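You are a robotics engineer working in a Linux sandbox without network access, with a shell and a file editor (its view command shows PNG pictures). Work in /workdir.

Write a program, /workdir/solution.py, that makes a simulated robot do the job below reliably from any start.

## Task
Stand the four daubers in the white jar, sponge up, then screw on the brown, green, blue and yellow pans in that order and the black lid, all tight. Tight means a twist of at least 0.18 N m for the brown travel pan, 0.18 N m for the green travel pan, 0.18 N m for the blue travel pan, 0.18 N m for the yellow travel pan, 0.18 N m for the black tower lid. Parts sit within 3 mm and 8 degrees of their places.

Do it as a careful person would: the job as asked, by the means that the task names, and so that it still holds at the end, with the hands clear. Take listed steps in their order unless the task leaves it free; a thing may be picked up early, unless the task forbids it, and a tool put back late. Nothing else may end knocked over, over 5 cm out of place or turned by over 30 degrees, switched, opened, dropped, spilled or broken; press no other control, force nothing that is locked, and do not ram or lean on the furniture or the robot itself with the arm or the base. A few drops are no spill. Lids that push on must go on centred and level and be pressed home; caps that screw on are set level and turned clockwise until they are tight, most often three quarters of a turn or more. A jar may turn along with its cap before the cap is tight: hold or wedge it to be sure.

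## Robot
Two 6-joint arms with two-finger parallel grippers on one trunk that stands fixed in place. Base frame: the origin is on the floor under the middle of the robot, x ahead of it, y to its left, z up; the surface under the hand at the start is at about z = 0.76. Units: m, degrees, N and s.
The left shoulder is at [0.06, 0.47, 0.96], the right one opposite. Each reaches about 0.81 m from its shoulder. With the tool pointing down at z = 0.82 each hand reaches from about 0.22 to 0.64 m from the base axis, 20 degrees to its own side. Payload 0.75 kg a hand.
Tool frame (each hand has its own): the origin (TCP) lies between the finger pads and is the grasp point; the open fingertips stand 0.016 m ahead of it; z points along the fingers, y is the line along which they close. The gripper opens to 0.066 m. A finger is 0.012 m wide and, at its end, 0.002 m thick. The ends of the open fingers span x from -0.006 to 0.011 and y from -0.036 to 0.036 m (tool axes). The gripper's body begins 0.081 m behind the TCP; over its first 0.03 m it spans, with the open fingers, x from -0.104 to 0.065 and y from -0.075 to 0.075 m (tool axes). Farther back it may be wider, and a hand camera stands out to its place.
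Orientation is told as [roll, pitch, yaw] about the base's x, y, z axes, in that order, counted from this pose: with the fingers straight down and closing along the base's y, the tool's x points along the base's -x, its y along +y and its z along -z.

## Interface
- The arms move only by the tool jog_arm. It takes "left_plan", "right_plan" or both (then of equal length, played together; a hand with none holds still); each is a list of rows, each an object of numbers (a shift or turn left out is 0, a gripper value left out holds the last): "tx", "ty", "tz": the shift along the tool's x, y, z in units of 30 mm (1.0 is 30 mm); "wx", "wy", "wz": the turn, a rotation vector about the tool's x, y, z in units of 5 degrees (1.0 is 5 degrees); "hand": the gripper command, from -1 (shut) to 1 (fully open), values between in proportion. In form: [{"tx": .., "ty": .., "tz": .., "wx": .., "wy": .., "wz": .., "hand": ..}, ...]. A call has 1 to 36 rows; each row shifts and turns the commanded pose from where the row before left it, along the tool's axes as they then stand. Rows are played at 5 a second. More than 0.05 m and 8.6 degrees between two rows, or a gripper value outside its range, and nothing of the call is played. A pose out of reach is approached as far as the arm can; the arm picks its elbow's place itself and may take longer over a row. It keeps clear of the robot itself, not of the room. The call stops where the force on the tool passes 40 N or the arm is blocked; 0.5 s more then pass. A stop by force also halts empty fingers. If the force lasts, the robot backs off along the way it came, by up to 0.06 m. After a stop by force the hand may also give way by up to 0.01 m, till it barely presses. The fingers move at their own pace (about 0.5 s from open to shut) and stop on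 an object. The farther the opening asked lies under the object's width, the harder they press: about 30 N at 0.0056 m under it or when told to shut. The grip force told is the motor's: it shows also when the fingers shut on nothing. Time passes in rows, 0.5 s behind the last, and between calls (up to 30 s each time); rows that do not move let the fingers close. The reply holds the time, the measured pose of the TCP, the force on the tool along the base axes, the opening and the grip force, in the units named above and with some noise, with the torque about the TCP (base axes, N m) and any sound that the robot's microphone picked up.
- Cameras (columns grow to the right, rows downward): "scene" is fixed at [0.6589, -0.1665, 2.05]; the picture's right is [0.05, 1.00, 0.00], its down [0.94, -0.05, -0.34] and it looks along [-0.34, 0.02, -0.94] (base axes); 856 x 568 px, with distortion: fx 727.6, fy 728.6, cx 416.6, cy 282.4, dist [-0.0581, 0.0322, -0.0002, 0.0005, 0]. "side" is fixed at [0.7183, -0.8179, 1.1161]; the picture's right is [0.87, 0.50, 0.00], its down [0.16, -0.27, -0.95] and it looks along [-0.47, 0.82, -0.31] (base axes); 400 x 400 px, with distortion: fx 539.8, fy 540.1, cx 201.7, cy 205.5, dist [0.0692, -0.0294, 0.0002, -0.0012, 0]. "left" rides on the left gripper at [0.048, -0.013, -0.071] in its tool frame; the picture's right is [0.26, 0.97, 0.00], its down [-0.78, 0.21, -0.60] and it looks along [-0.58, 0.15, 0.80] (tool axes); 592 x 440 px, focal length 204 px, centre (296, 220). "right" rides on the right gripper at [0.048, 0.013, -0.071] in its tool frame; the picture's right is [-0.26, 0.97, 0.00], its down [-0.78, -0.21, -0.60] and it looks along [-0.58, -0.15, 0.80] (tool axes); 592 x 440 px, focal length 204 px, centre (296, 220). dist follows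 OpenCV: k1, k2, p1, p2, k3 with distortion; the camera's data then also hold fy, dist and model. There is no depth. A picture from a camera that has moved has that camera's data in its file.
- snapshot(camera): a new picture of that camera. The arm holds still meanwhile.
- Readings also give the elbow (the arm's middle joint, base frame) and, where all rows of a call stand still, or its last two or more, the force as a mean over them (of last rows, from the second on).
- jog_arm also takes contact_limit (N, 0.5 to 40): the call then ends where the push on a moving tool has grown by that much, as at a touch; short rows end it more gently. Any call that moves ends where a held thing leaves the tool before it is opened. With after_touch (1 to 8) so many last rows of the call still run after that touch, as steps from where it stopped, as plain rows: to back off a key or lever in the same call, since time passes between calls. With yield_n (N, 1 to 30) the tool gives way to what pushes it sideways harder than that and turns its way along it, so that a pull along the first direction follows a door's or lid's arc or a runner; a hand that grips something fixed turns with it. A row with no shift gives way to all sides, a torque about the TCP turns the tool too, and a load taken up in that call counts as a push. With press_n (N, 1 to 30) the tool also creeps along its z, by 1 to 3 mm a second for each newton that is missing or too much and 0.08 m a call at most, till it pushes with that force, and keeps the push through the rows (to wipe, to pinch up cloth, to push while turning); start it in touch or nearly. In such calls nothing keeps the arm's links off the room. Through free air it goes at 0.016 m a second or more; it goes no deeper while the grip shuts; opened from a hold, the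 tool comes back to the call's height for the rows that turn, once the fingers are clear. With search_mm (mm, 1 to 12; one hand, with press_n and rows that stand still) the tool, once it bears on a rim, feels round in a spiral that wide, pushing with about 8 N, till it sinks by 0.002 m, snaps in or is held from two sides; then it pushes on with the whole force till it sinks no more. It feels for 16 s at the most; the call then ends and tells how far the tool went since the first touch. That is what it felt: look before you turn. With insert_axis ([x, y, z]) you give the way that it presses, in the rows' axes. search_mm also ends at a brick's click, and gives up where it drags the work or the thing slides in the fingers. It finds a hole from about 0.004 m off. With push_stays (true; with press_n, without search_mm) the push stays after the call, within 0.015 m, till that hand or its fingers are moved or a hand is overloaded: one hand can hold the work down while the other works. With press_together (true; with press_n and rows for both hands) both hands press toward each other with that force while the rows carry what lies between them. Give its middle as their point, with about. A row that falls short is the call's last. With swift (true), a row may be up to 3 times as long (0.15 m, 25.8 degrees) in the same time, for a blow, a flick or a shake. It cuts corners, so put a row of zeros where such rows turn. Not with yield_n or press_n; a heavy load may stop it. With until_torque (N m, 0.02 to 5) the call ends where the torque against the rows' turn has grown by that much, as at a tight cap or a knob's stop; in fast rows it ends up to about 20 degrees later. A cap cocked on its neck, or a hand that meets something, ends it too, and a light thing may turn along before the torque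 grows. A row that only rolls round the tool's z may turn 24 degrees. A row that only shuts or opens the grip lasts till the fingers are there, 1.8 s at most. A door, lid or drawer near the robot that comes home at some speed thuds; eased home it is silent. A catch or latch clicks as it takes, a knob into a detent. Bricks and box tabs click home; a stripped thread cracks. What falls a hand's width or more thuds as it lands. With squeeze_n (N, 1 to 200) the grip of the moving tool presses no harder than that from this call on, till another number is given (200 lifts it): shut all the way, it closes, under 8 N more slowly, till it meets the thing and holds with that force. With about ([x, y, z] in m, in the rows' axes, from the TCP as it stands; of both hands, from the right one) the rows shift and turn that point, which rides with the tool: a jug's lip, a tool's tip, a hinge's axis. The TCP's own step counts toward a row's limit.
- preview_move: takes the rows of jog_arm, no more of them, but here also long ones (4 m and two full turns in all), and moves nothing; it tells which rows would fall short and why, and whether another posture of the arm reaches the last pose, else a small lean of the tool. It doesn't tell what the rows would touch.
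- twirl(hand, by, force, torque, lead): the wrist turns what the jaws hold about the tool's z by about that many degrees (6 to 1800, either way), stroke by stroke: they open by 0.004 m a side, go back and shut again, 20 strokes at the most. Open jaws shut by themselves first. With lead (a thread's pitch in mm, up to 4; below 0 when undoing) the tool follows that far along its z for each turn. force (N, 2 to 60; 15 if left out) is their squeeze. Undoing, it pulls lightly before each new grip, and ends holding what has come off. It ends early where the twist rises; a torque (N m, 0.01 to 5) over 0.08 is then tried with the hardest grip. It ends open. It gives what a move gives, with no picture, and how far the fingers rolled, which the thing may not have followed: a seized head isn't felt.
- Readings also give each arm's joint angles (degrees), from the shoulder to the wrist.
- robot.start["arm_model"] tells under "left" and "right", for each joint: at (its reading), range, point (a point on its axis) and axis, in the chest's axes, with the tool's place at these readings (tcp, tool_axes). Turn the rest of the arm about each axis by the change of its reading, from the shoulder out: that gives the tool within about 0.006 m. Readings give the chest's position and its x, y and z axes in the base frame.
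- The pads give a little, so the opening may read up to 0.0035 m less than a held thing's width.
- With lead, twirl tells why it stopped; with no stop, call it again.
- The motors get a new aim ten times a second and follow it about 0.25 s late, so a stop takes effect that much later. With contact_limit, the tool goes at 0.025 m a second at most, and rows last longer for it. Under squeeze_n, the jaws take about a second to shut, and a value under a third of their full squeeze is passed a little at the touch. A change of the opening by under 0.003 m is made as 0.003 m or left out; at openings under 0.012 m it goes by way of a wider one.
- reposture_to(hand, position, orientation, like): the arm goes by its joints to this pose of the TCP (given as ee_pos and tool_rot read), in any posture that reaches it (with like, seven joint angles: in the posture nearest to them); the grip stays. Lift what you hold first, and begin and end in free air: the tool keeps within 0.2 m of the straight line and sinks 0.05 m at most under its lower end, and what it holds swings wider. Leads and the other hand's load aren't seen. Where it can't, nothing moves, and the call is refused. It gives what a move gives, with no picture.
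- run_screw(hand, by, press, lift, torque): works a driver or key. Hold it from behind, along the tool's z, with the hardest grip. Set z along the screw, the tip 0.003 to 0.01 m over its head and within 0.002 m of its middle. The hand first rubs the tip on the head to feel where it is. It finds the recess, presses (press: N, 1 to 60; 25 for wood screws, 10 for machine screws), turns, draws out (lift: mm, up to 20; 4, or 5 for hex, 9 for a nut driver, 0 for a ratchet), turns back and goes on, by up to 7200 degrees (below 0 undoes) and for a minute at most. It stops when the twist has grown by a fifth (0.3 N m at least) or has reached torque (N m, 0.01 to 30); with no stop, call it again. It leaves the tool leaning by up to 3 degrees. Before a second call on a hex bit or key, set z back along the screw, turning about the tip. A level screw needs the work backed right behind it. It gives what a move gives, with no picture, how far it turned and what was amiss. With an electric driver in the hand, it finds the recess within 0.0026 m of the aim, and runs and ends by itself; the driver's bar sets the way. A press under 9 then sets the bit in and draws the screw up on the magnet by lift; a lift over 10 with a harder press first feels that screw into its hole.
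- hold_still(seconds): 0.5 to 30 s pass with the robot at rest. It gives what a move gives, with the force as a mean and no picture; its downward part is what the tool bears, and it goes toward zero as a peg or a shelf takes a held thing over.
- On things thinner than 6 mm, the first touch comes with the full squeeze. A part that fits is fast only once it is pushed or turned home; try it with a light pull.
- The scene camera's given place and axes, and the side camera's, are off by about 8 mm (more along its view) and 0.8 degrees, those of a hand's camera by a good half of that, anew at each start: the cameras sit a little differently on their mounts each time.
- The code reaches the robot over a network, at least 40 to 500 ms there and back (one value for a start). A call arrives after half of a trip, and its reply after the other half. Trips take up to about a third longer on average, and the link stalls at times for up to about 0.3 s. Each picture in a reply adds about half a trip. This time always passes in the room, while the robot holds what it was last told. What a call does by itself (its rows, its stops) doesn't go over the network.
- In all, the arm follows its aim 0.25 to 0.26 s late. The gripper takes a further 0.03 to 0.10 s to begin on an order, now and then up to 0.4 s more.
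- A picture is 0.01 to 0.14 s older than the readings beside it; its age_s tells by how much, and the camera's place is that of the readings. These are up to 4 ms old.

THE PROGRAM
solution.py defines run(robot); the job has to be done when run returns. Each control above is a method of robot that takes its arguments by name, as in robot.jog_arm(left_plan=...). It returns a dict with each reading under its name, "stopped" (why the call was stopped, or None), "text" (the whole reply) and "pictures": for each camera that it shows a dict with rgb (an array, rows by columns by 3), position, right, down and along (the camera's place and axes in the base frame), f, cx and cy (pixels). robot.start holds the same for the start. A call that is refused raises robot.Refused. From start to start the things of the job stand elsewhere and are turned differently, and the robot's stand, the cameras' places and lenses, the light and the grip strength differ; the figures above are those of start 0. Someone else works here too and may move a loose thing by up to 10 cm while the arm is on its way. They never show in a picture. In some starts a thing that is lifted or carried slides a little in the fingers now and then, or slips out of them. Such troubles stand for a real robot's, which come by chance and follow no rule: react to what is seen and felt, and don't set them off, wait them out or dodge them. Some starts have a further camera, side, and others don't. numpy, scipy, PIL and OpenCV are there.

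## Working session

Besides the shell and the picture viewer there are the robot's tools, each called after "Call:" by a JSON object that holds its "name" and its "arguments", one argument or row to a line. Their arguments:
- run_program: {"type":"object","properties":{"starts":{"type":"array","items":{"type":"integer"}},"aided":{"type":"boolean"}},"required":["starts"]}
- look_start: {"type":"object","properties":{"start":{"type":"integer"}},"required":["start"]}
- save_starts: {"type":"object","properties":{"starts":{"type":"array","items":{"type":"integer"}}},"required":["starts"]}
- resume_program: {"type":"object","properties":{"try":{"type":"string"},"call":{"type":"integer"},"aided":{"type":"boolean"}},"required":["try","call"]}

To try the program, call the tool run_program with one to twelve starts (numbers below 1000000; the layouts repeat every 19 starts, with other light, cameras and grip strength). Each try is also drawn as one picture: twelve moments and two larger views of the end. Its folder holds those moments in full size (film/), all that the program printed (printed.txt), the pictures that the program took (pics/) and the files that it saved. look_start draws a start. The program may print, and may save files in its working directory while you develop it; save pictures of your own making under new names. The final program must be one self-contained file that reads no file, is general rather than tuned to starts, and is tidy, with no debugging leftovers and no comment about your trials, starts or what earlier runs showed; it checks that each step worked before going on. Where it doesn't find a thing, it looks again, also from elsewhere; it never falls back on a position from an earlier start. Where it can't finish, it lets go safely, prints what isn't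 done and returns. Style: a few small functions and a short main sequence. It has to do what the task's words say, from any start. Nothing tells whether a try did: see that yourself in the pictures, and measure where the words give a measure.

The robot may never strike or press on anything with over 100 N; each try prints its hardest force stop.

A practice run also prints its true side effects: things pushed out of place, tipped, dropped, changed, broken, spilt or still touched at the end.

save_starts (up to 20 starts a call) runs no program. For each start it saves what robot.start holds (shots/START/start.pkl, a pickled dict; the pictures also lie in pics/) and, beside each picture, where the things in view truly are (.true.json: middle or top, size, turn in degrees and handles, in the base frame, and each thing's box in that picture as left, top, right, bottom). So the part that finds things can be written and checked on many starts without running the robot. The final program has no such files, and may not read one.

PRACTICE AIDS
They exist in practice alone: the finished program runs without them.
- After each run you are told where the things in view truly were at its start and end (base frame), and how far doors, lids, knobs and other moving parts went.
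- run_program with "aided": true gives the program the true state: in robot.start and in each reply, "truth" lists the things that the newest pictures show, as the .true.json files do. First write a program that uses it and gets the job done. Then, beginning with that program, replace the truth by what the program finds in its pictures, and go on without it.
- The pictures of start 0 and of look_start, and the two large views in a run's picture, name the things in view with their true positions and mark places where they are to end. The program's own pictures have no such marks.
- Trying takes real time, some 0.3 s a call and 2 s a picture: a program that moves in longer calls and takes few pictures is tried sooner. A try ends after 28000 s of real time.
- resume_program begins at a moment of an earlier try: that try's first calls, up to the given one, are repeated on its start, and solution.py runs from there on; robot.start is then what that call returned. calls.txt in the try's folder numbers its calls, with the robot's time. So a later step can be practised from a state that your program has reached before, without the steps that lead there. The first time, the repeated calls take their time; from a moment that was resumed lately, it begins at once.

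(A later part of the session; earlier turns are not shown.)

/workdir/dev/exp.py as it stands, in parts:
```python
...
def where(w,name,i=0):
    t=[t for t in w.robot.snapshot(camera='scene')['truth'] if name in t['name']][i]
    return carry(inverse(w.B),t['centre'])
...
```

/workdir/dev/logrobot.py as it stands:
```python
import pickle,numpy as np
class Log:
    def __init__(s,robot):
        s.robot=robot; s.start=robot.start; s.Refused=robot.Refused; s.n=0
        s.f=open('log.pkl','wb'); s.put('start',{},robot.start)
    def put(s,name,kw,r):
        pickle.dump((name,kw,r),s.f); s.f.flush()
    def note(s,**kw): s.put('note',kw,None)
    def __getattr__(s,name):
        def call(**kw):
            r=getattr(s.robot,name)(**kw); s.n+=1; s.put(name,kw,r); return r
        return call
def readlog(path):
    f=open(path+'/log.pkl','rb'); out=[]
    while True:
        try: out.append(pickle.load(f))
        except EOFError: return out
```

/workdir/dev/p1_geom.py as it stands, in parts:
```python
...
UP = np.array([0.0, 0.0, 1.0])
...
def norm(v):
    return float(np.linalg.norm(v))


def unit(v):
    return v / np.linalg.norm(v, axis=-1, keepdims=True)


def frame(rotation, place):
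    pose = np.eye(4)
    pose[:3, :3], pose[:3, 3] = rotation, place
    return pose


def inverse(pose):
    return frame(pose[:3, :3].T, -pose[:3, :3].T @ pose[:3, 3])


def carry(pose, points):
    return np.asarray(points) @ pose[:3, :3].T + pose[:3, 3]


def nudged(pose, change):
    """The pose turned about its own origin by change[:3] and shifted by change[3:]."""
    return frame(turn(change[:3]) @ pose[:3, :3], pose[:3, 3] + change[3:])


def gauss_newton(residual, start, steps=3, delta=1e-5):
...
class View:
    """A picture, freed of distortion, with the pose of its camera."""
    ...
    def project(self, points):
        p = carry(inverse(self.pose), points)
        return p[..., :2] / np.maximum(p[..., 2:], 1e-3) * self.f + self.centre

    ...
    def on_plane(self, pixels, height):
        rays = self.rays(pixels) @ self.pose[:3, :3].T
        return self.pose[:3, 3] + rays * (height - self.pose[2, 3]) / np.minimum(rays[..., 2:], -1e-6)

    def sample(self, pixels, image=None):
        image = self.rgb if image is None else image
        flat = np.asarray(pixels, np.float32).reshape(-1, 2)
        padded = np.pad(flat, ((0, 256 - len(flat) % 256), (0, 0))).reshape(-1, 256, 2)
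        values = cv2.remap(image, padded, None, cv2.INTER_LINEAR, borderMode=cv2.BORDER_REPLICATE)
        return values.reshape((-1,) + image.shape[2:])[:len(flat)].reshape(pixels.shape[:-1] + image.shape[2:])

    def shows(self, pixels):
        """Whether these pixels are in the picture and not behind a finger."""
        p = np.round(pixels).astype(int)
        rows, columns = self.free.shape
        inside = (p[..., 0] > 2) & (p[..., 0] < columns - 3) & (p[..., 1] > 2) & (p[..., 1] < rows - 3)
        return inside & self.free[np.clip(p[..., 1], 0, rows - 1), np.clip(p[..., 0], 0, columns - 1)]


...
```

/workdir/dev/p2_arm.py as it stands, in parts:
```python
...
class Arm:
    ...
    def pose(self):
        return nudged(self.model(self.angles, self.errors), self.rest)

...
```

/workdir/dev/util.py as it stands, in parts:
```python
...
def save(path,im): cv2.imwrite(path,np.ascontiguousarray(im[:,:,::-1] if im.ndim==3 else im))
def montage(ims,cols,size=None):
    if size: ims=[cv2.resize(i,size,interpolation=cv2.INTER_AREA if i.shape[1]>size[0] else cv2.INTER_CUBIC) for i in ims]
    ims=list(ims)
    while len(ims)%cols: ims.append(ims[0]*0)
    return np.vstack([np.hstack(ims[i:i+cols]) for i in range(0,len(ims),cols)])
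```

View /tmp/a.png

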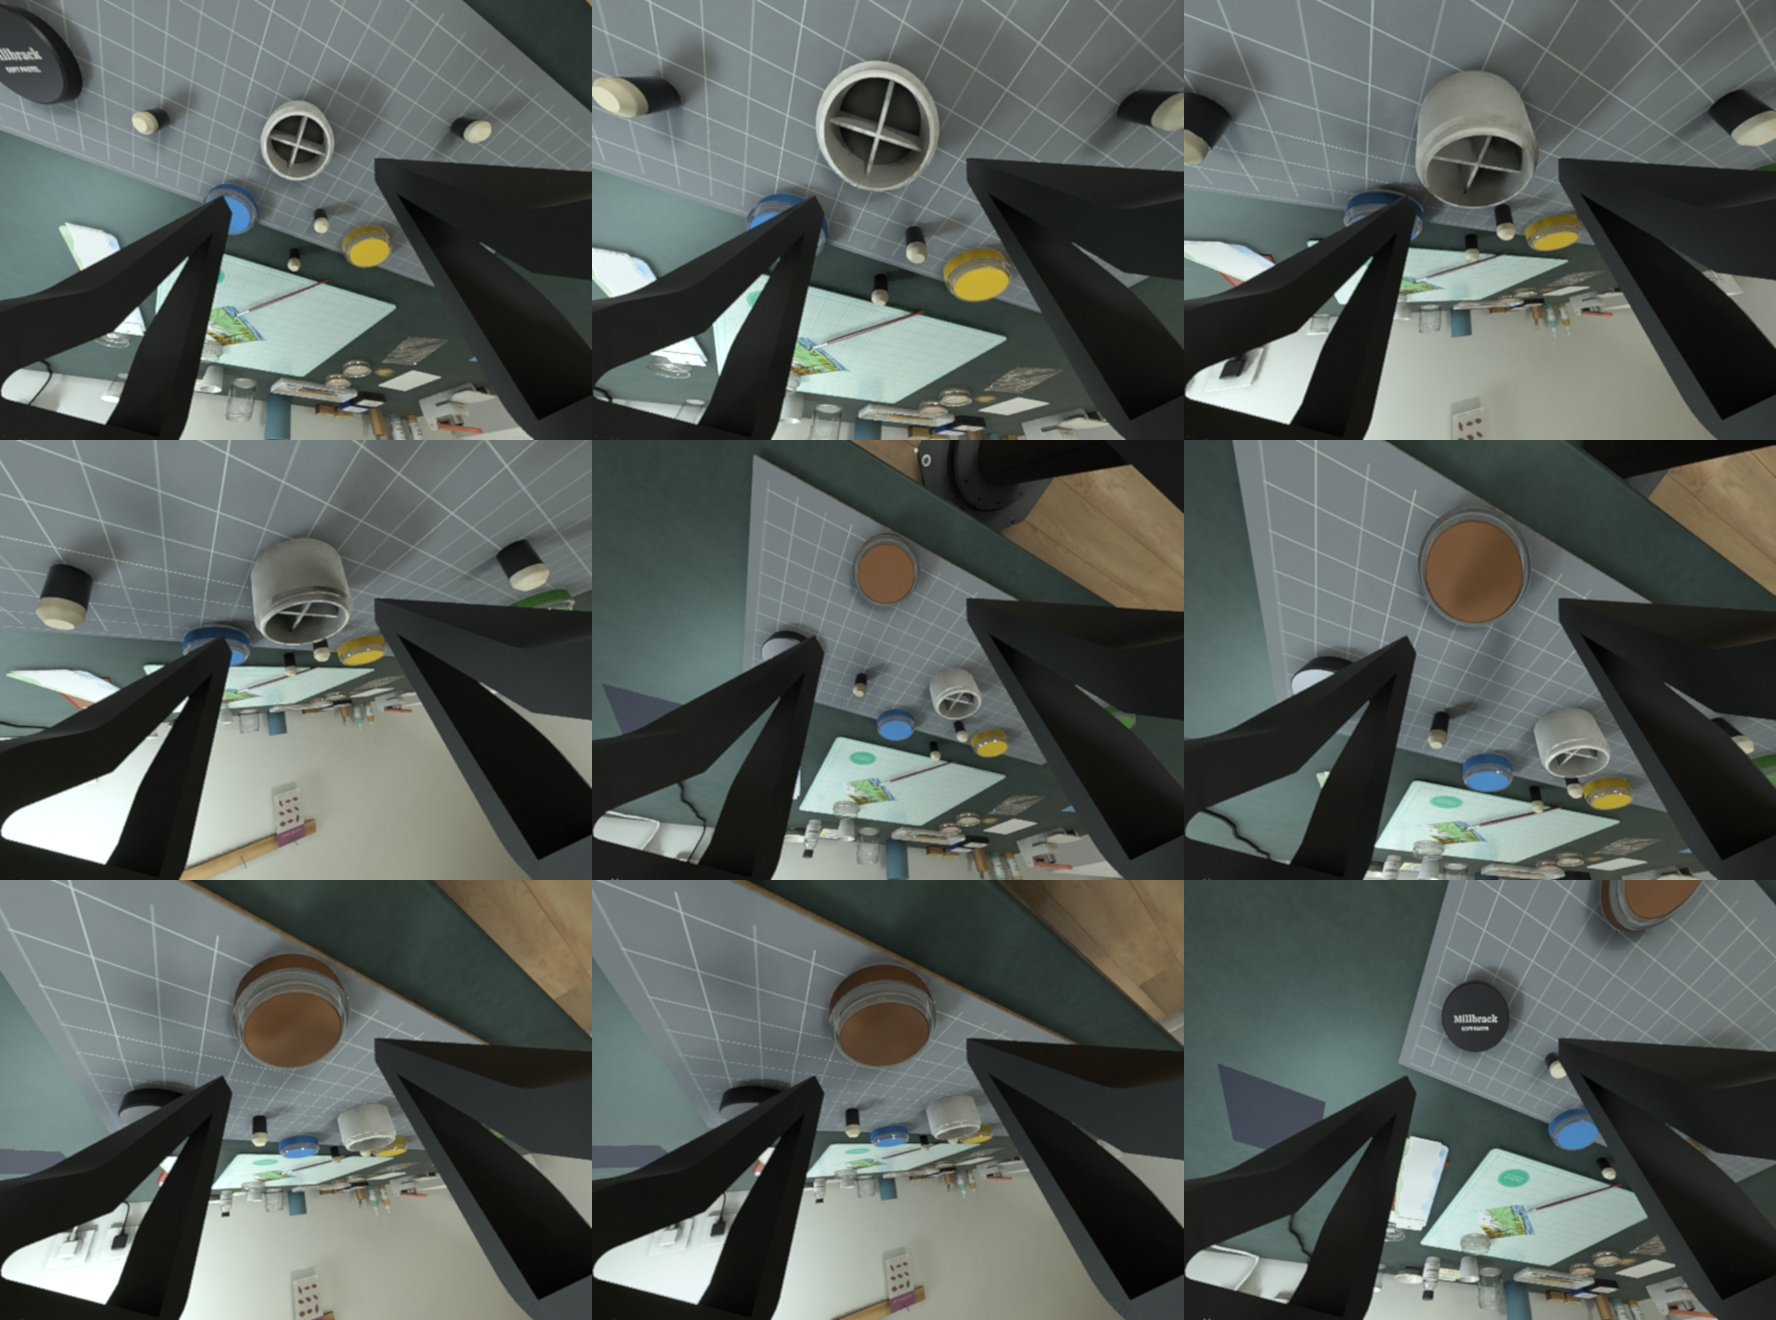

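```bash
cd /workdir/dev; cat > t14.py <<'E'
from p2_arm import *; from logrobot import readlog; from util import *
L=readlog('../runs/007_start1'); V=[]; last=None
np.set_printoptions(suppress=True,precision=2)
for n,kw,r in L:
    if n=='snapshot': last=r
    if n=='note':
        v=View(last['pictures']['right']); v.pose=kw['pose']; V.append(v)
def top(v,c,z,half=.035,n=420):
    g=np.linspace(-half,half,n); P=np.stack(np.meshgrid(g,g,indexing='ij'),-1)+c[:2]
    return v.sample(v.project(np.dstack([P,np.full((n,n),z)])))
def ring(c,r,z,n=90):
    a=np.linspace(0,2*np.pi,n,endpoint=False); return np.c_[c[0]+r*np.cos(a),c[1]+r*np.sin(a),np.full(n,z)]
def fitring(vs,c,r,z,pol=0,reach=3):
    x=np.r_[c,r,z]
    for it in range(6):
        data=[]
        for v in vs:
            p=v.project(ring(x,x[2],x[3])); nr=unit(np.roll(p,-1,0)-np.roll(p,1,0))[:,::-1]*[1,-1]
            nr*=np.sign(((p-p.mean(0))*nr).sum(1))[:,None]
            o=np.linspace(-reach,reach,25); s=v.sample(p[:,None]+o[:,None]*nr[:,None])
            g=np.gradient(s,axis=1)
            g=np.linalg.norm(g,axis=2) if pol==0 else np.maximum(pol*g.mean(2),0)
            w=g**4+1e-9; data.append((p+(w@o/w.sum(1))[:,None]*nr,nr,np.minimum(g.max(1)/3,1)))
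        f=least_squares(lambda x:np.concatenate([((v.project(ring(x,x[2],x[3]))-p)*n).sum(1)*w for v,(p,n,w) in zip(vs,data)]),x,loss='cauchy',f_scale=.4,x_scale=.001); x=f.x
    print(x*1e3,np.median(np.abs(f.fun))); return x
if __name__=='__main__':
    print('jar'); j=fitring(V[0:4],V[1].on_plane(np.array([287,125.]),.034)[:2],.0215,.034,pol=1)
    fitring(V[0:4],j[:2],.0245,.034,pol=-1,reach=2)
    print('pan'); p=fitring(V[4:8],V[5].on_plane(np.array([290,131.]),.018)[:2],.023,.018,reach=4)
    print('lid'); l=fitring(V[8:12],V[8].on_plane(np.array([291,136.]),.014)[:2],.027,.014,reach=4)
    print('dau'); d=V[13]
    ims=[]
    def crop(v,c,zs,half=.04,k=7):
        m=v.project(np.r_[c[:2],zs]); s=int(half*v.f/norm(v.pose[:3,3]-np.r_[c[:2],zs]))
        im=cv2.getRectSubPix(v.rgb,(2*s,2*s),tuple(m)); return np.clip(cv2.resize(im,(560,560),interpolation=cv2.INTER_CUBIC)[::-1,::-1]*1.4,0,255).astype(np.uint8)
    for i,c,z in [(1,j,.03),(2,j,.02),(3,j,.02),(5,p,.01),(6,p,.01),(11,l,.007)]: ims.append(crop(V[i],c,z))
    save('/tmp/a.png',montage(ims,3))
E
python3 t14.py
```

```text
jar
[ -0.63 -22.96  20.77  35.85] 0.48428035670201663
[  4.68 -23.38  26.06  33.63] 0.45625104413435447
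pan
[ -82.45 -153.61   23.95   16.95] 0.4253507426439285
lid
[  38.14 -211.19   26.89   12.45] 0.17662356749246433
dau
```

View /tmp/a.png

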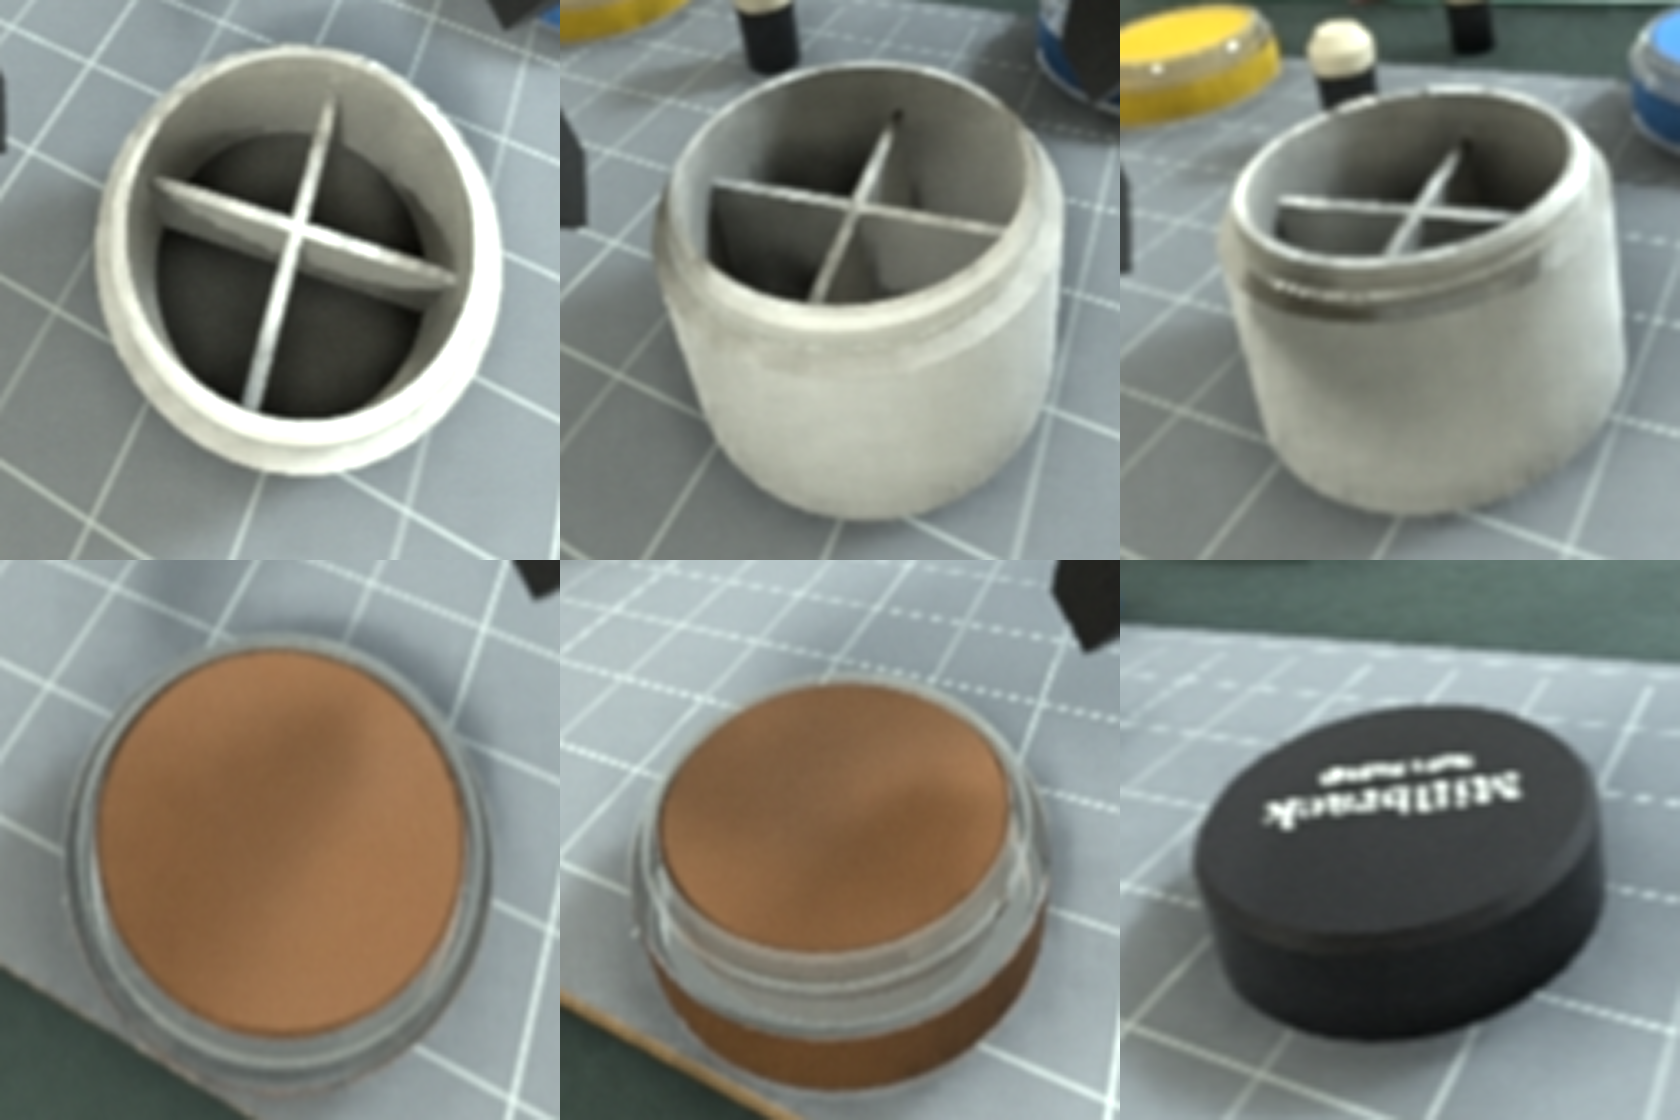

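```bash
cd /workdir; cat runs/009_start1/printed.txt; cd dev; python3 - <<'E'
from logrobot import readlog
L=readlog('../runs/009_start1')
print(L[5][2]['text']); print(L[30][2]['text'])
E
```

```text
zero
   x [-0.2 -0.3 -0.5 -0.6 -0.7 -0.9 -0.9 -1.0]
   y [-0.1 -0.3 -0.3 -0.4 -0.4 -0.4 -0.4 -0.3]
   z [-0.1 -0.0 -0.1 -0.1 -0.1 -0.1  0.1  0.1]
   p [-0.1 -0.1 -0.1 -0.1 -0.1 -0.2 -0.2 -0.2]
tiny
   x [-0.1 -0.2 -0.3 -0.4 -0.3 -0.4 -0.4 -0.4 -0.5 -0.6 -0.7 -0.7 -0.7 -0.7]
   y [-0.1 -0.1 -0.1 -0.2 -0.1 -0.2 -0.2 -0.2 -0.2 -0.2 -0.3 -0.3 -0.4 -0.4]
   z [-0.0 -0.0 -0.0  0.1 -0.3 -0.3 -0.3 -0.2 -0.2 -0.1 -0.1 -0.1 -0.0 -0.0]
   p [ 0.0  0.0  0.0  0.0  0.0  0.0  0.0  0.0  0.0  0.0  0.0  0.0  0.0  0.0]
roll
   x [ 0.4 -0.2 -0.8  0.4  0.1 -1.2 -0.8 -0.7 -0.0 -1.6 -0.9 -1.5 -0.7 -1.6]
   y [-0.5 -0.7 -0.3 -0.7 -0.3 -0.5 -0.1 -0.2 -0.3 -0.7 -0.8 -0.2 -0.6  0.1]
   z [ 0.2  0.2  0.2  0.4  0.3  0.4  0.5  0.2  0.2  0.2  0.6  0.7  0.6  0.5]
   p [ 0.2 -0.0 -0.1  0.1  0.1 -0.3 -0.2 -0.1  0.2 -0.2 -0.0 -0.2 -0.0 -0.2]
down 1mm
   x [-0.3  0.5  0.3  0.4  0.4 -0.0 -0.7 -0.9 -1.3 -1.4 -1.4 -1.3 -1.3 -1.7]
   y [ 0.1 -0.1 -0.1 -0.2 -0.2 -0.0 -0.1 -0.1 -0.0 -0.0 -0.4 -0.4 -0.4 -0.5]
   z [  0.2   2.2   2.4   2.6   2.7   2.9   3.1   3.4   4.4   5.1   6.9   8.8   9.3  11.2]
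   p [-0.1  0.0 -0.1 -0.1 -0.1 -0.1 -0.3 -0.4 -0.4 -0.5 -0.4 -0.2 -0.2 -0.4]
down 2mm in 4 rows
   x [-0.3  0.6  0.7  1.0  0.1 -0.2 -0.6 -0.6 -0.3 -0.7 -0.7 -1.1 -0.3  0.3]
   y [ 0.1 -0.2 -0.1 -0.3  0.0  0.1 -0.1  0.2  0.0  0.2  0.1  0.2  0.2 -0.1]
   z [  0.4   2.5   5.2   7.7   8.8   9.7  11.9  13.4  16.4  18.4  19.4  21.3  24.2  27.1]
   p [-0.1  0.0 -0.1  0.0 -0.1 -0.2 -0.2 -0.2 -0.2 -0.2 -0.2 -0.2 -0.1 -0.1]
x .5mm
   x [ 0.4  0.4  0.4  1.1  1.0  0.2  0.0 -1.1 -1.3 -1.3 -2.4 -2.6 -2.7 -3.5 -3.7 -3.6 -5.1 -5.3 -5.9 -6.2]
   y [ 0.0 -0.0 -0.0 -0.4 -0.4 -0.2 -0.2  0.1  0.0  0.0  0.2  0.3  0.2  0.4  0.4  0.3  0.8  0.7  0.9  0.8]
   z [ 1.4  1.5  1.7  2.8  2.8  3.3  3.2  2.8  2.7  3.3  3.2  3.1  3.0  3.3  3.2  3.9  3.6  3.4  3.4  3.4]
   p [ 0.2  0.2  0.2  0.5  0.5  0.6  0.6  0.6  0.6  0.6  0.6  0.6  0.6  0.6  0.6  0.6  0.6  0.6  0.6  0.6]
y .5mm
   x [-0.1 -0.2 -0.2 -0.2 -1.0 -1.1 -1.3 -1.3 -1.8 -1.9 -2.0 -2.1 -2.3 -2.3 -2.5 -2.5 -3.0 -2.9 -3.0 -3.1]
   y [-0.1 -0.1 -0.2 -0.3 -0.8 -1.0 -1.9 -2.4 -3.2 -3.3 -3.9 -4.0 -5.3 -5.5 -5.5 -5.7 -6.8 -6.9 -8.3 -8.3]
   z [-0.1 -0.1 -0.1 -0.3 -0.2 -0.1 -0.1 -0.1 -0.2 -0.2  0.1  0.1 -0.0  0.1  0.3  0.4  0.6  0.7  0.8  0.9]
   p [ 0.0 -0.1  0.0  0.0 -0.1 -0.1 -0.1 -0.1 -0.1 -0.1 -0.1 -0.1 -0.1 -0.1 -0.2 -0.2 -0.1 -0.2 -0.1 -0.2]
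t: 7.2
left_ee_pos: [0.2705, 0.1045, 1.0598]
left_tool_rot: [1.1, 0.6, -0.1]
left_contact_force: [0.5, -1.0, 1.4]
left_mean force: [1.08, -1.28, 0.33]
left_moment: [-0.02, 0.03, -0.02]
left_gripper_width: 0.066
left_gripper_force: 0.0
left_joint angles: [60.1, 13.3, 0.0, 72.6, 0.0, 95.4, 59.9]
left_elbow: [0.1228, 0.36, 1.238]
right_ee_pos: [0.3597, -0.0498, 0.8943]
right_tool_rot: [0.1, 0.4, 40.1]
right_contact_force: [-4.1, -4.4, 0.4]
right_mean force: [-3.61, -4.76, -0.02]
right_moment: [-0.02, 0.02, -0.03]
right_gripper_width: 0.066
right_gripper_force: 0.0
right_joint angles: [54.4, 36.4, 0.0, 67.4, 0.2, 76.5, 14.3]
right_elbow: [0.1921, -0.2861, 1.166]
right joints allow a turn about the tool's z of: [160.0, -190.0]
chest position: [0.0, -0.0, 0.9601]
chest axes: [[1.0, 0.0, 0.0], [0.0, 1.0, 0.0], [0.0, 0.0, 1.0]]
t: 34.3
left_ee_pos: [0.2704, 0.1047, 1.0599]
left_tool_rot: [1.1, 0.6, -0.1]
left_contact_force: [0.0, -0.1, 0.9]
left_moment: [0.01, 0.01, 0.0]
left_gripper_width: 0.066
left_gripper_force: 0.1
left_joint angles: [60.1, 13.3, 0.0, 72.7, 0.0, 95.3, 59.9]
left_elbow: [0.1228, 0.36, 1.238]
right_ee_pos: [0.3621, -0.0489, 0.8937]
right_tool_rot: [0.1, 0.0, 39.8]
right_contact_force: [-1.1, -1.6, 0.7]
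right_moment: [0.03, -0.02, -0.01]
right_gripper_width: 0.066
right_gripper_force: 0.0
right_joint angles: [54.3, 36.7, 0.0, 67.1, 0.1, 76.3, 14.4]
right_elbow: [0.1931, -0.2861, 1.1651]
right joints allow a turn about the tool's z of: [160.0, -190.0]
chest position: [0.0, -0.0, 0.9601]
chest axes: [[1.0, 0.0, 0.0], [0.0, 1.0, 0.0], [0.0, 0.0, 1.0]]
```

```bash
cd /workdir/dev; cat > t15.py <<'E'
from t14 import *
def show(v,c,rings,zs,half=.036,size=560,extra=None):
    m=v.project(np.r_[c[:2],zs]); s=half*v.f/norm(v.pose[:3,3]-np.r_[c[:2],zs])*1.15; k=size/2/s
    M=np.array([[-k,0,size/2+k*m[0]],[0,-k,size/2+k*m[1]]])
    im=np.clip(cv2.warpAffine(v.rgb,M,(size,size),flags=cv2.INTER_CUBIC)*1.3,0,255).astype(np.uint8)
    for i,(r,z) in enumerate(rings):
        for p in v.project(ring(c,r/1e3,z/1e3,48))@M[:,:2].T+M[:,2]: cv2.circle(im,tuple(np.round(p).astype(int)),1,[(255,0,0),(0,255,0),(0,0,255),(255,0,255),(0,255,255)][i%5],-1)
    if extra is not None:
        for p in v.project(extra)@M[:,:2].T+M[:,2]: cv2.circle(im,tuple(np.round(p).astype(int)),1,(255,128,0),-1)
    return im
if __name__=='__main__':
    j=fitring(V[0:4],[.0055,-.0228],.0232,.034,reach=2)
    fitring(V[0:2],[.0055,-.0228],.0232,.003,pol=1,reach=3)
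    p=fitring(V[4:8],[-.0823,-.1536],.0235,.018,reach=2)
    l=fitring(V[8:12],[.038,-.2112],.027,.013,reach=2)
    J=[(23.2,34),(27.5,27),(27.5,0),(23.2,3)]; P=[(23.5,18),(27.5,0),(27.5,9),(25,19)]; Ld=[(26.5,14),(27.5,0),(27.5,13)]
    save('/tmp/a.png',montage([show(V[1],j,J,.02),show(V[2],j,J,.02),show(V[3],j,J,.02),show(V[5],p,P,.01),show(V[6],p,P,.01),show(V[11],l,Ld,.007)],3))
E
python3 t15.py
```

```text
[  6.74 -22.11  22.42  34.35] 0.34583860202636196
[  7.01 -22.2   22.01   5.44] 0.23193518179813588
[ -82.57 -153.62   23.9    17.03] 0.3776665651612544
[  38.14 -211.19   26.89   12.42] 0.14511194219009071
```

View /tmp/a.png

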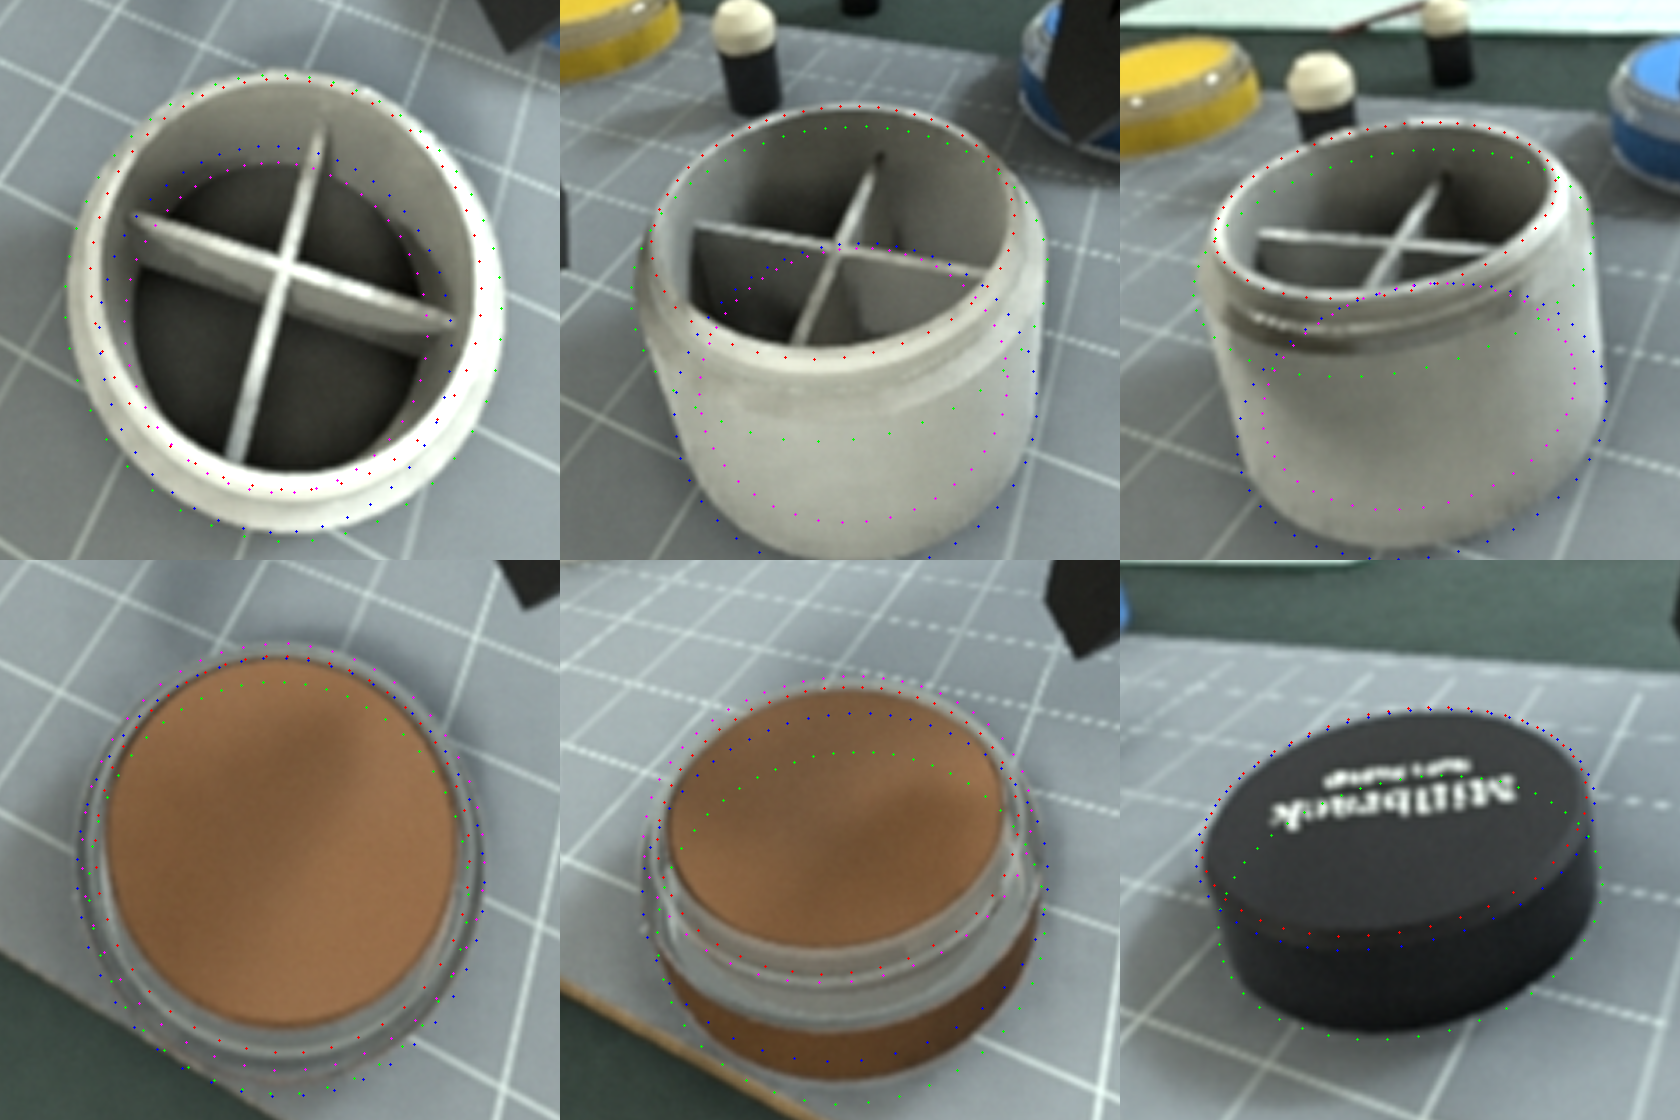

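```bash
cd /workdir/dev; cat > t16.py <<'E'
from t15 import *
c=np.array([.0405,-.131])
D=[(7.5,0),(7.5,19),(7.5,24),(5,28)]
p=np.array([-.08257,-.15362]); P=[(23.8,17),(27,0.8),(27,8),(23.8,18.3),(27,12)]
save('/tmp/a.png',montage([show(V[13],c,D,.014,.02),show(V[14],c,D,.014,.02),show(V[15],c,D,.014,.02),show(V[6],p,P,.01,.03),show(V[7],p,P,.01,.03),show(V[3],[.0068,-.0221],[(22.2,34),(27,29),(26.8,1),(24.3,34)],.018,.03)],3))
E
python3 t16.py
```

```text
(no output)
```

View /tmp/a.png

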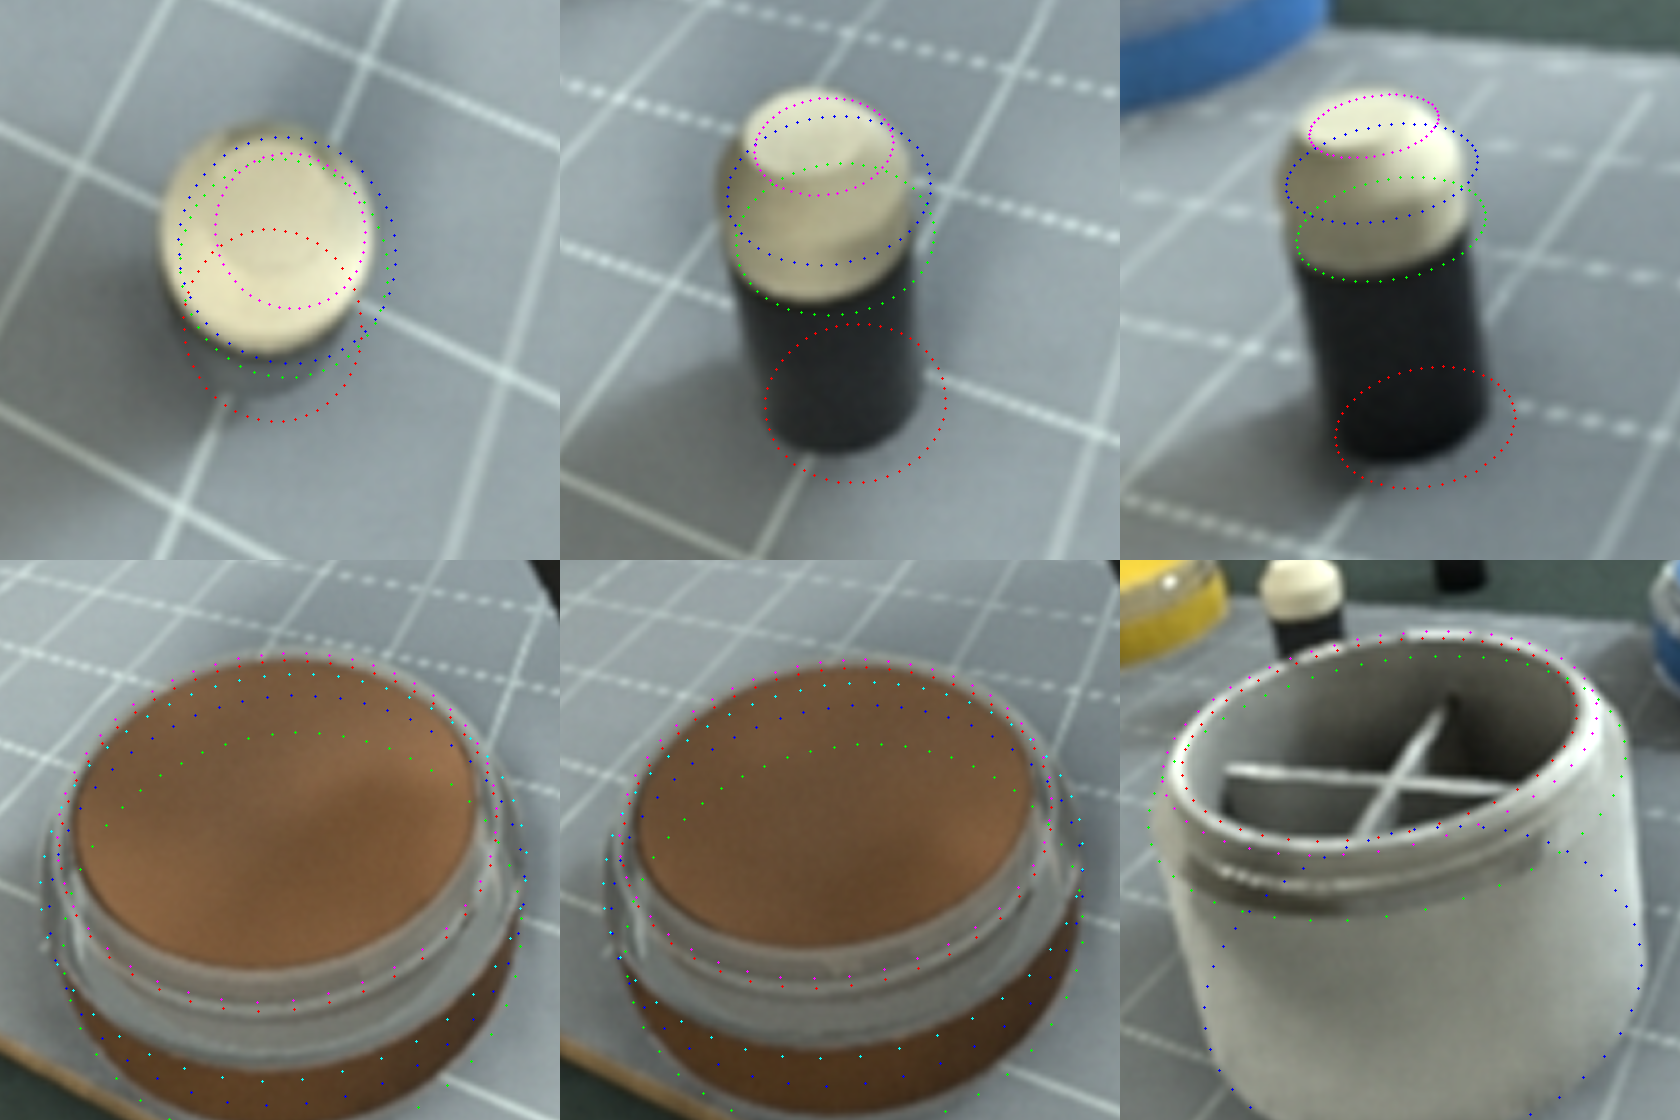

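```bash
cd /workdir/dev; cat > p3_parts.py <<'E'
from p2_arm import *

# ---------------------------------------------------------------- the parts
# Each is a turned shape with its foot at the origin: corners of its profile (radius and height in mm), and for
# each face between two corners how strongly it stands out from the board in the part's own tone.

PAN = [(0, 0, 0), (26.5, 0, 0), (26.9, 2, 1), (26.9, 12.5, 0), (26.9, 14, 0), (24, 14, 0), (24, 19, 0), (22.3, 19, 1),
       (0, 19, 0)]
PROFILES = {
    "jar": [(0, 0, 1), (26.9, 0, 1), (26.9, 29, 1), (24.3, 29, 1), (24.3, 34, 1), (22.2, 34, 0.6), (22.2, 5.4, -1),
            (0, 5.4, 0)],
    "lid": [(0, 0, -1), (26.9, 0, -1), (26.9, 12.4, -1), (25.5, 13.6, -1), (0, 13.6, 0)],
    "dauber": [(0, 0, -1), (7, 0, -1), (7, 19, 1), (7.5, 19, 1), (7.5, 24, 1), (5, 28, 1), (0, 28, 0)],
    "brown": PAN, "green": PAN, "blue": PAN, "yellow": PAN}
TONES = {"jar": [1, 0, 0], "lid": [0.2, 0.6, 0.2], "dauber": [0.8, 0.2, 0], "brown": [1, -0.5, -0.5],
         "green": [-0.4, 1, -0.6], "blue": [-0.8, 0, 0.8], "yellow": [0.5, 0.5, -1]}


def profile(kind):
    return np.array(PROFILES[kind], float) * [0.001, 0.001, 1]


def height(kind):
    return profile(kind)[:, 1].max()


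def first_face(kind, eye, rays):
    """Distance along each ray (in the part's frame) to the first face it meets, and that face's level; else 0."""
    corners = profile(kind)
    (r0, z0, level), (r1, z1, _) = corners[:-1].T, corners[1:].T
    z1 = np.where(z1 == z0, z1 + 1e-6, z1)
    slope, rays = (r1 - r0) / (z1 - z0), rays[..., None, :]
    start, rate = r0 + slope * (eye[2] - z0), slope * rays[..., 2]
    a, b = (rays[..., :2] ** 2).sum(-1) - rate ** 2, rays[..., :2] @ eye[:2] - start * rate
    square = b ** 2 - a * (eye[:2] @ eye[:2] - start ** 2)
    hits = (-b + np.array([1, -1]).reshape((2,) + (1,) * b.ndim) * np.sqrt(np.maximum(square, 0))) / a
    share = (eye[2] + hits * rays[..., 2] - z0) / (z1 - z0)
    hits = np.where((square > 0) & (share >= 0) & (share <= 1), hits, np.inf).min(0)
    return hits.min(-1), np.where(np.isfinite(hits.min(-1)), level[hits.argmin(-1)], 0)


def outline(kind, view, pose):
    """Points of the part (in its frame) that show as an edge, and there the way in the picture to the higher tone."""
    corners, eye = profile(kind), carry(inverse(pose), view.pose[:3, 3])
    angles = np.linspace(0, 2 * np.pi, 72 if kind != "dauber" else 28, endpoint=False)
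    around = np.stack([np.cos(angles), np.sin(angles), 0 * angles], 1)
    points = [r * around + z * UP for r, z, _ in corners[1:-1]]
    along = [np.cross(UP, around)] * len(points)
    for (r0, z0, _), (r1, z1, _) in zip(corners, corners[1:]):
        if r0 == r1 and z1 - z0 > 0.004 and norm(eye[:2]) > r0:
            heights = np.arange(z0 + 0.001, z1, 0.002)[:, None]
            for angle in np.arctan2(eye[1], eye[0]) + np.array([1, -1]) * np.arccos(r0 / norm(eye[:2])):
                points.append(r0 * np.array([np.cos(angle), np.sin(angle), 0]) + heights * UP)
                along.append(UP + 0 * heights)
    points, along = np.vstack(points), np.vstack(along)
    pixels = view.project(carry(pose, points))
    normals = unit(view.project(carry(pose, points + along * 1e-4)) - pixels)[:, ::-1] * [1, -1]
    rays = view.rays(pixels + np.array([0.1, -0.1, 1.5, -1.5])[:, None, None] * normals)
    _, levels = first_face(kind, eye, rays @ (pose[:3, :3].T @ view.pose[:3, :3]).T)
    step, wide = levels[0] - levels[1], levels[2] - levels[3]
    distance, _ = first_face(kind, eye, points - eye)
    keep = (np.abs(step) > 0.3) & (step * wide > 0) & (distance > 0.995)
    return points[keep], (normals * np.sign(step)[:, None])[keep]


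def tone(view, kind):
    return cv2.GaussianBlur(view.rgb @ np.float32(TONES[kind]), (0, 0), 0.7)


def find_edges(view, image, pixels, normals, reach):
    """The steepest rise of the image near each pixel along its normal, and how steep that is."""
    offsets = np.arange(-reach - 1.5, reach + 1.6, 0.5)
    slope = np.maximum(2 * np.gradient(view.sample(pixels[:, None] + offsets[:, None] * normals[:, None], image), axis=1), 1e-3)
    peak = offsets[(slope * np.exp(-(offsets / (1.2 * reach)) ** 2) * (np.abs(offsets) <= reach)).argmax(1)]
    weight = slope ** 3 * (np.abs(offsets - peak[:, None]) <= 1.5)
    return pixels + (weight @ offsets / weight.sum(1))[:, None] * normals, slope[offsets == peak[:, None]]


def fit_part(kind, views, pose, doubt=(0.1, 0.1, 0.02, 0.02, 0.005), reaches=(6, 4, 2.5, 2)):
    """Fit the part's tilt and place to its edges. Gives the pose and the share of its edges that were found."""
    start, change, images = pose, np.zeros(5), [tone(view, kind) for view in views]

    def moved(x):
        return nudged(start, np.r_[x[:2], 0, x[2:]])

    for reach in reaches:
        seen = []
        for view, image in zip(views, images):
            points, normals = outline(kind, view, moved(change))
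            pixels = view.project(carry(moved(change), points))
            shown = view.shows(pixels)
            found, slope = find_edges(view, image, pixels[shown], normals[shown], reach)
            seen.append((view, points[shown], normals[shown], found, np.minimum(1, slope / 3)))
        if sum(len(s[1]) for s in seen) < 15:
            return start, 0.0

        def misses(x):
            return np.concatenate([((v.project(carry(moved(x), p)) - f) * n).sum(1) for v, p, n, f, _ in seen])

        clear = np.concatenate([s[4] for s in seen])
        for width in (reach / 2, reach / 4):
            weight = clear / np.sqrt(1 + (misses(change) / width) ** 2)
            change, _ = gauss_newton(lambda x: np.r_[weight * misses(x), x / np.array(doubt)], change, 1)
    return moved(change), float(np.mean(clear * (np.abs(misses(change)) < 0.8)))
E
cat > t17.py <<'E'
from t14 import V
from p3_parts import *; from util import *
import p3_parts,time
np.set_printoptions(suppress=True,precision=2,linewidth=200)
def draw(v,kind,pose,half=.036,size=420):
    c=carry(pose,UP*height(kind)/2); m=v.project(c); s=half*v.f/norm(v.pose[:3,3]-c)*1.15; k=size/2/s
    M=np.array([[-k,0,size/2+k*m[0]],[0,-k,size/2+k*m[1]]])
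    im=np.clip(cv2.warpAffine(v.rgb,M,(size,size),flags=cv2.INTER_CUBIC)*1.3,0,255).astype(np.uint8)
    P,N=outline(kind,v,pose)
    for p in v.project(carry(pose,P))@M[:,:2].T+M[:,2]: cv2.circle(im,tuple(np.round(p).astype(int)),1,(255,0,0),-1)
    return im
def calibrate(kind,groups,params,apply,prior=1.0):
    # groups: list of [views,pose]
    x=np.array(params,float); x0=x.copy()
    for it in range(6):
        apply(x); R=[];J=[]
        for g in groups:
            g[1],q=fit_part(kind,g[0],frame(np.eye(3),np.r_[g[1][:2,3],0]),(1e-4,1e-4,.02,.02,1e-5),(4,2.5,2))
        rows=[];res=[]
        for gi,(views,pose) in enumerate(groups):
          for v in views:
            apply(x); P,N=outline(kind,v,pose); px=v.project(carry(pose,P)); ok=v.shows(px); P,N,px=P[ok],N[ok],px[ok]
            if len(P)<10: continue
            f,sl=find_edges(v,tone(v,kind),px,N,3 if it<3 else 2); r=((f-px)*N).sum(1); w=np.minimum(1,sl/3)/np.sqrt(1+(r/(1 if it<3 else .4))**2)
            C=profile(kind)[:,:2]; rad=np.hypot(P[:,0],P[:,1]); d=np.hypot(rad[:,None]-C[:,0],P[:,2:]-C[:,1]); idx=d.argmin(1); isring=d.min(1)<1e-7
            Jr=np.zeros((len(P),len(x)+2*len(groups)))
            for k in range(len(x)):
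                y=x.copy(); y[k]+=.01; apply(y); D=(profile(kind)[:,:2]-C)[idx]
                P2=P+np.c_[P[:,:2]/rad[:,None]*D[:,:1],D[:,1]*isring]
                Jr[:,k]=((v.project(carry(pose,P2))-px)*N).sum(1)/.01
            for k in range(2): Jr[:,len(x)+2*gi+k]=((v.project(carry(pose,P)+np.eye(3)[k]*1e-5)-px)*N).sum(1)/.01
            rows.append(Jr*w[:,None]); res.append(r*w)
        A=np.vstack(rows+[np.eye(len(x),len(x)+2*len(groups))*prior]); b=np.concatenate(res+[(x0-x)*prior])
        x=x+np.linalg.lstsq(A,b,rcond=None)[0][:len(x)]
    apply(x); print(kind,x,'rms',np.std(np.concatenate(res)),q); return x
def jar(x): PROFILES['jar']=[(0,0,1),(x[0],x[1],1),(x[0],x[2],1),(x[3],x[2],1),(x[3],x[4],1),(x[5],x[4],.6),(x[5],x[6],-1),(0,x[6],0)]
def pan(x):
    for k in ('brown','green','blue','yellow'): PROFILES[k]=[(0,0,0),(26.5,0,0),(x[0],x[1],1),(x[0],x[2],0),(26.9,14,0),(24,14,0),(24,x[3],0),(x[4],x[3],1),(0,x[3],0)]
def lid(x): PROFILES['lid']=[(0,0,-1),(x[0],x[1],-1),(x[0],x[2],-1),(x[3],x[4],-1),(0,x[4],0)]
def dau(x): PROFILES['dauber']=[(0,0,-1),(x[0],x[1],-1),(x[0],x[2],1),(x[3],x[2],1),(x[3],x[4],1),(x[5],x[6],1),(0,x[6],0)]
if __name__=='__main__':
    ims=[]
    for kind,vs,c,par,ap in [('jar',V[0:4],(.0068,-.0221),[26.9,.3,29,24.3,34,22.2,5.4],jar),('brown',V[4:8],(-.082,-.153),[26.9,2,12.5,19,22.3],pan),
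        ('lid',V[8:12],(.038,-.211),[26.9,.3,12.4,25.5,13.6],lid),('dauber',V[12:16],(.0418,-.131),[7,.2,19,7.5,24,5,28],dau)]:
        g=[[vs,frame(np.eye(3),[*c,0])]]; calibrate(kind,g,par,ap); pose=g[0][1]; print(pose[:3,3]*1e3)
        for v in vs:
            t=time.time(); p,q=fit_part(kind,[v],nudged(pose,np.r_[0.05,0,0,.002,-.001,.001])); print('  ',(p-pose)[:3,3]*1e3,np.degrees(p[:2,2]),round(q,2),round(time.time()-t,2))
        ims+=[draw(v,kind,pose,.02 if kind=='dauber' else .036) for v in vs]
    save('/tmp/a.png',montage(ims,4))
E
python3 t17.py
```

```text
jar [27.07  1.24 28.71 24.23 33.97 22.19  4.82] rms 0.20921000857542024 0.8913984298706055
[  7.17 -22.21   0.  ]
   [-0.04  0.23 -0.45] [ 0.41 -0.51] 0.93 0.01
   [-0.12  0.03  0.18] [ 0.23 -0.02] 0.94 0.01
   [ 0.04  0.11 -0.19] [ 0.15 -0.25] 0.81 0.01
   [-0.12 -0.06  0.17] [ 0.14 -0.01] 0.91 0.01
brown [27.11  2.33 12.44 18.55 22.04] rms 0.20383335168788433 0.9865094423294067
[ -81.9  -153.13   -0.  ]
   [-0.19 -0.09  0.86] [ 0.14 -0.02] 0.96 0.01
   [-0.15 -0.06  0.5 ] [0.09 0.07] 1.0 0.01
   [-0.11 -0.04 -0.26] [0.7  0.44] 0.99 0.01
   [-0.21 -0.18 -0.13] [0.81 0.56] 0.98 0.01
lid [26.87  0.14 12.34 25.59 13.68] rms 0.1652504586227434 0.9639639854431152
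[  38.18 -211.18   -0.  ]
   [ 0.52  0.3  -0.75] [-3.03 -1.24] 1.0 0.01
   [-0.02 -0.13  0.19] [-0.2   0.89] 1.0 0.01
   [ 0.13  0.06 -0.22] [-0.58 -0.24] 0.92 0.01
   [ 0.38  0.22 -0.31] [-0.25 -0.17] 1.0 0.01
dauber [ 7.03  0.72 18.85  7.24 24.17  4.55 28.09] rms 0.22289272868411444 0.8114322423934937
[  41.17 -129.19    0.  ]
   [-0.1   0.27 -0.29] [ 0.83 -0.63] 0.91 0.01
   [-0.54  0.05  0.01] [ 1.6  -0.11] 0.81 0.01
   [ 0.26  0.23 -0.52] [ 0.49 -0.06] 0.77 0.01
   [0.07 0.2  0.09] [-0.4  -0.77] 0.88 0.01
```

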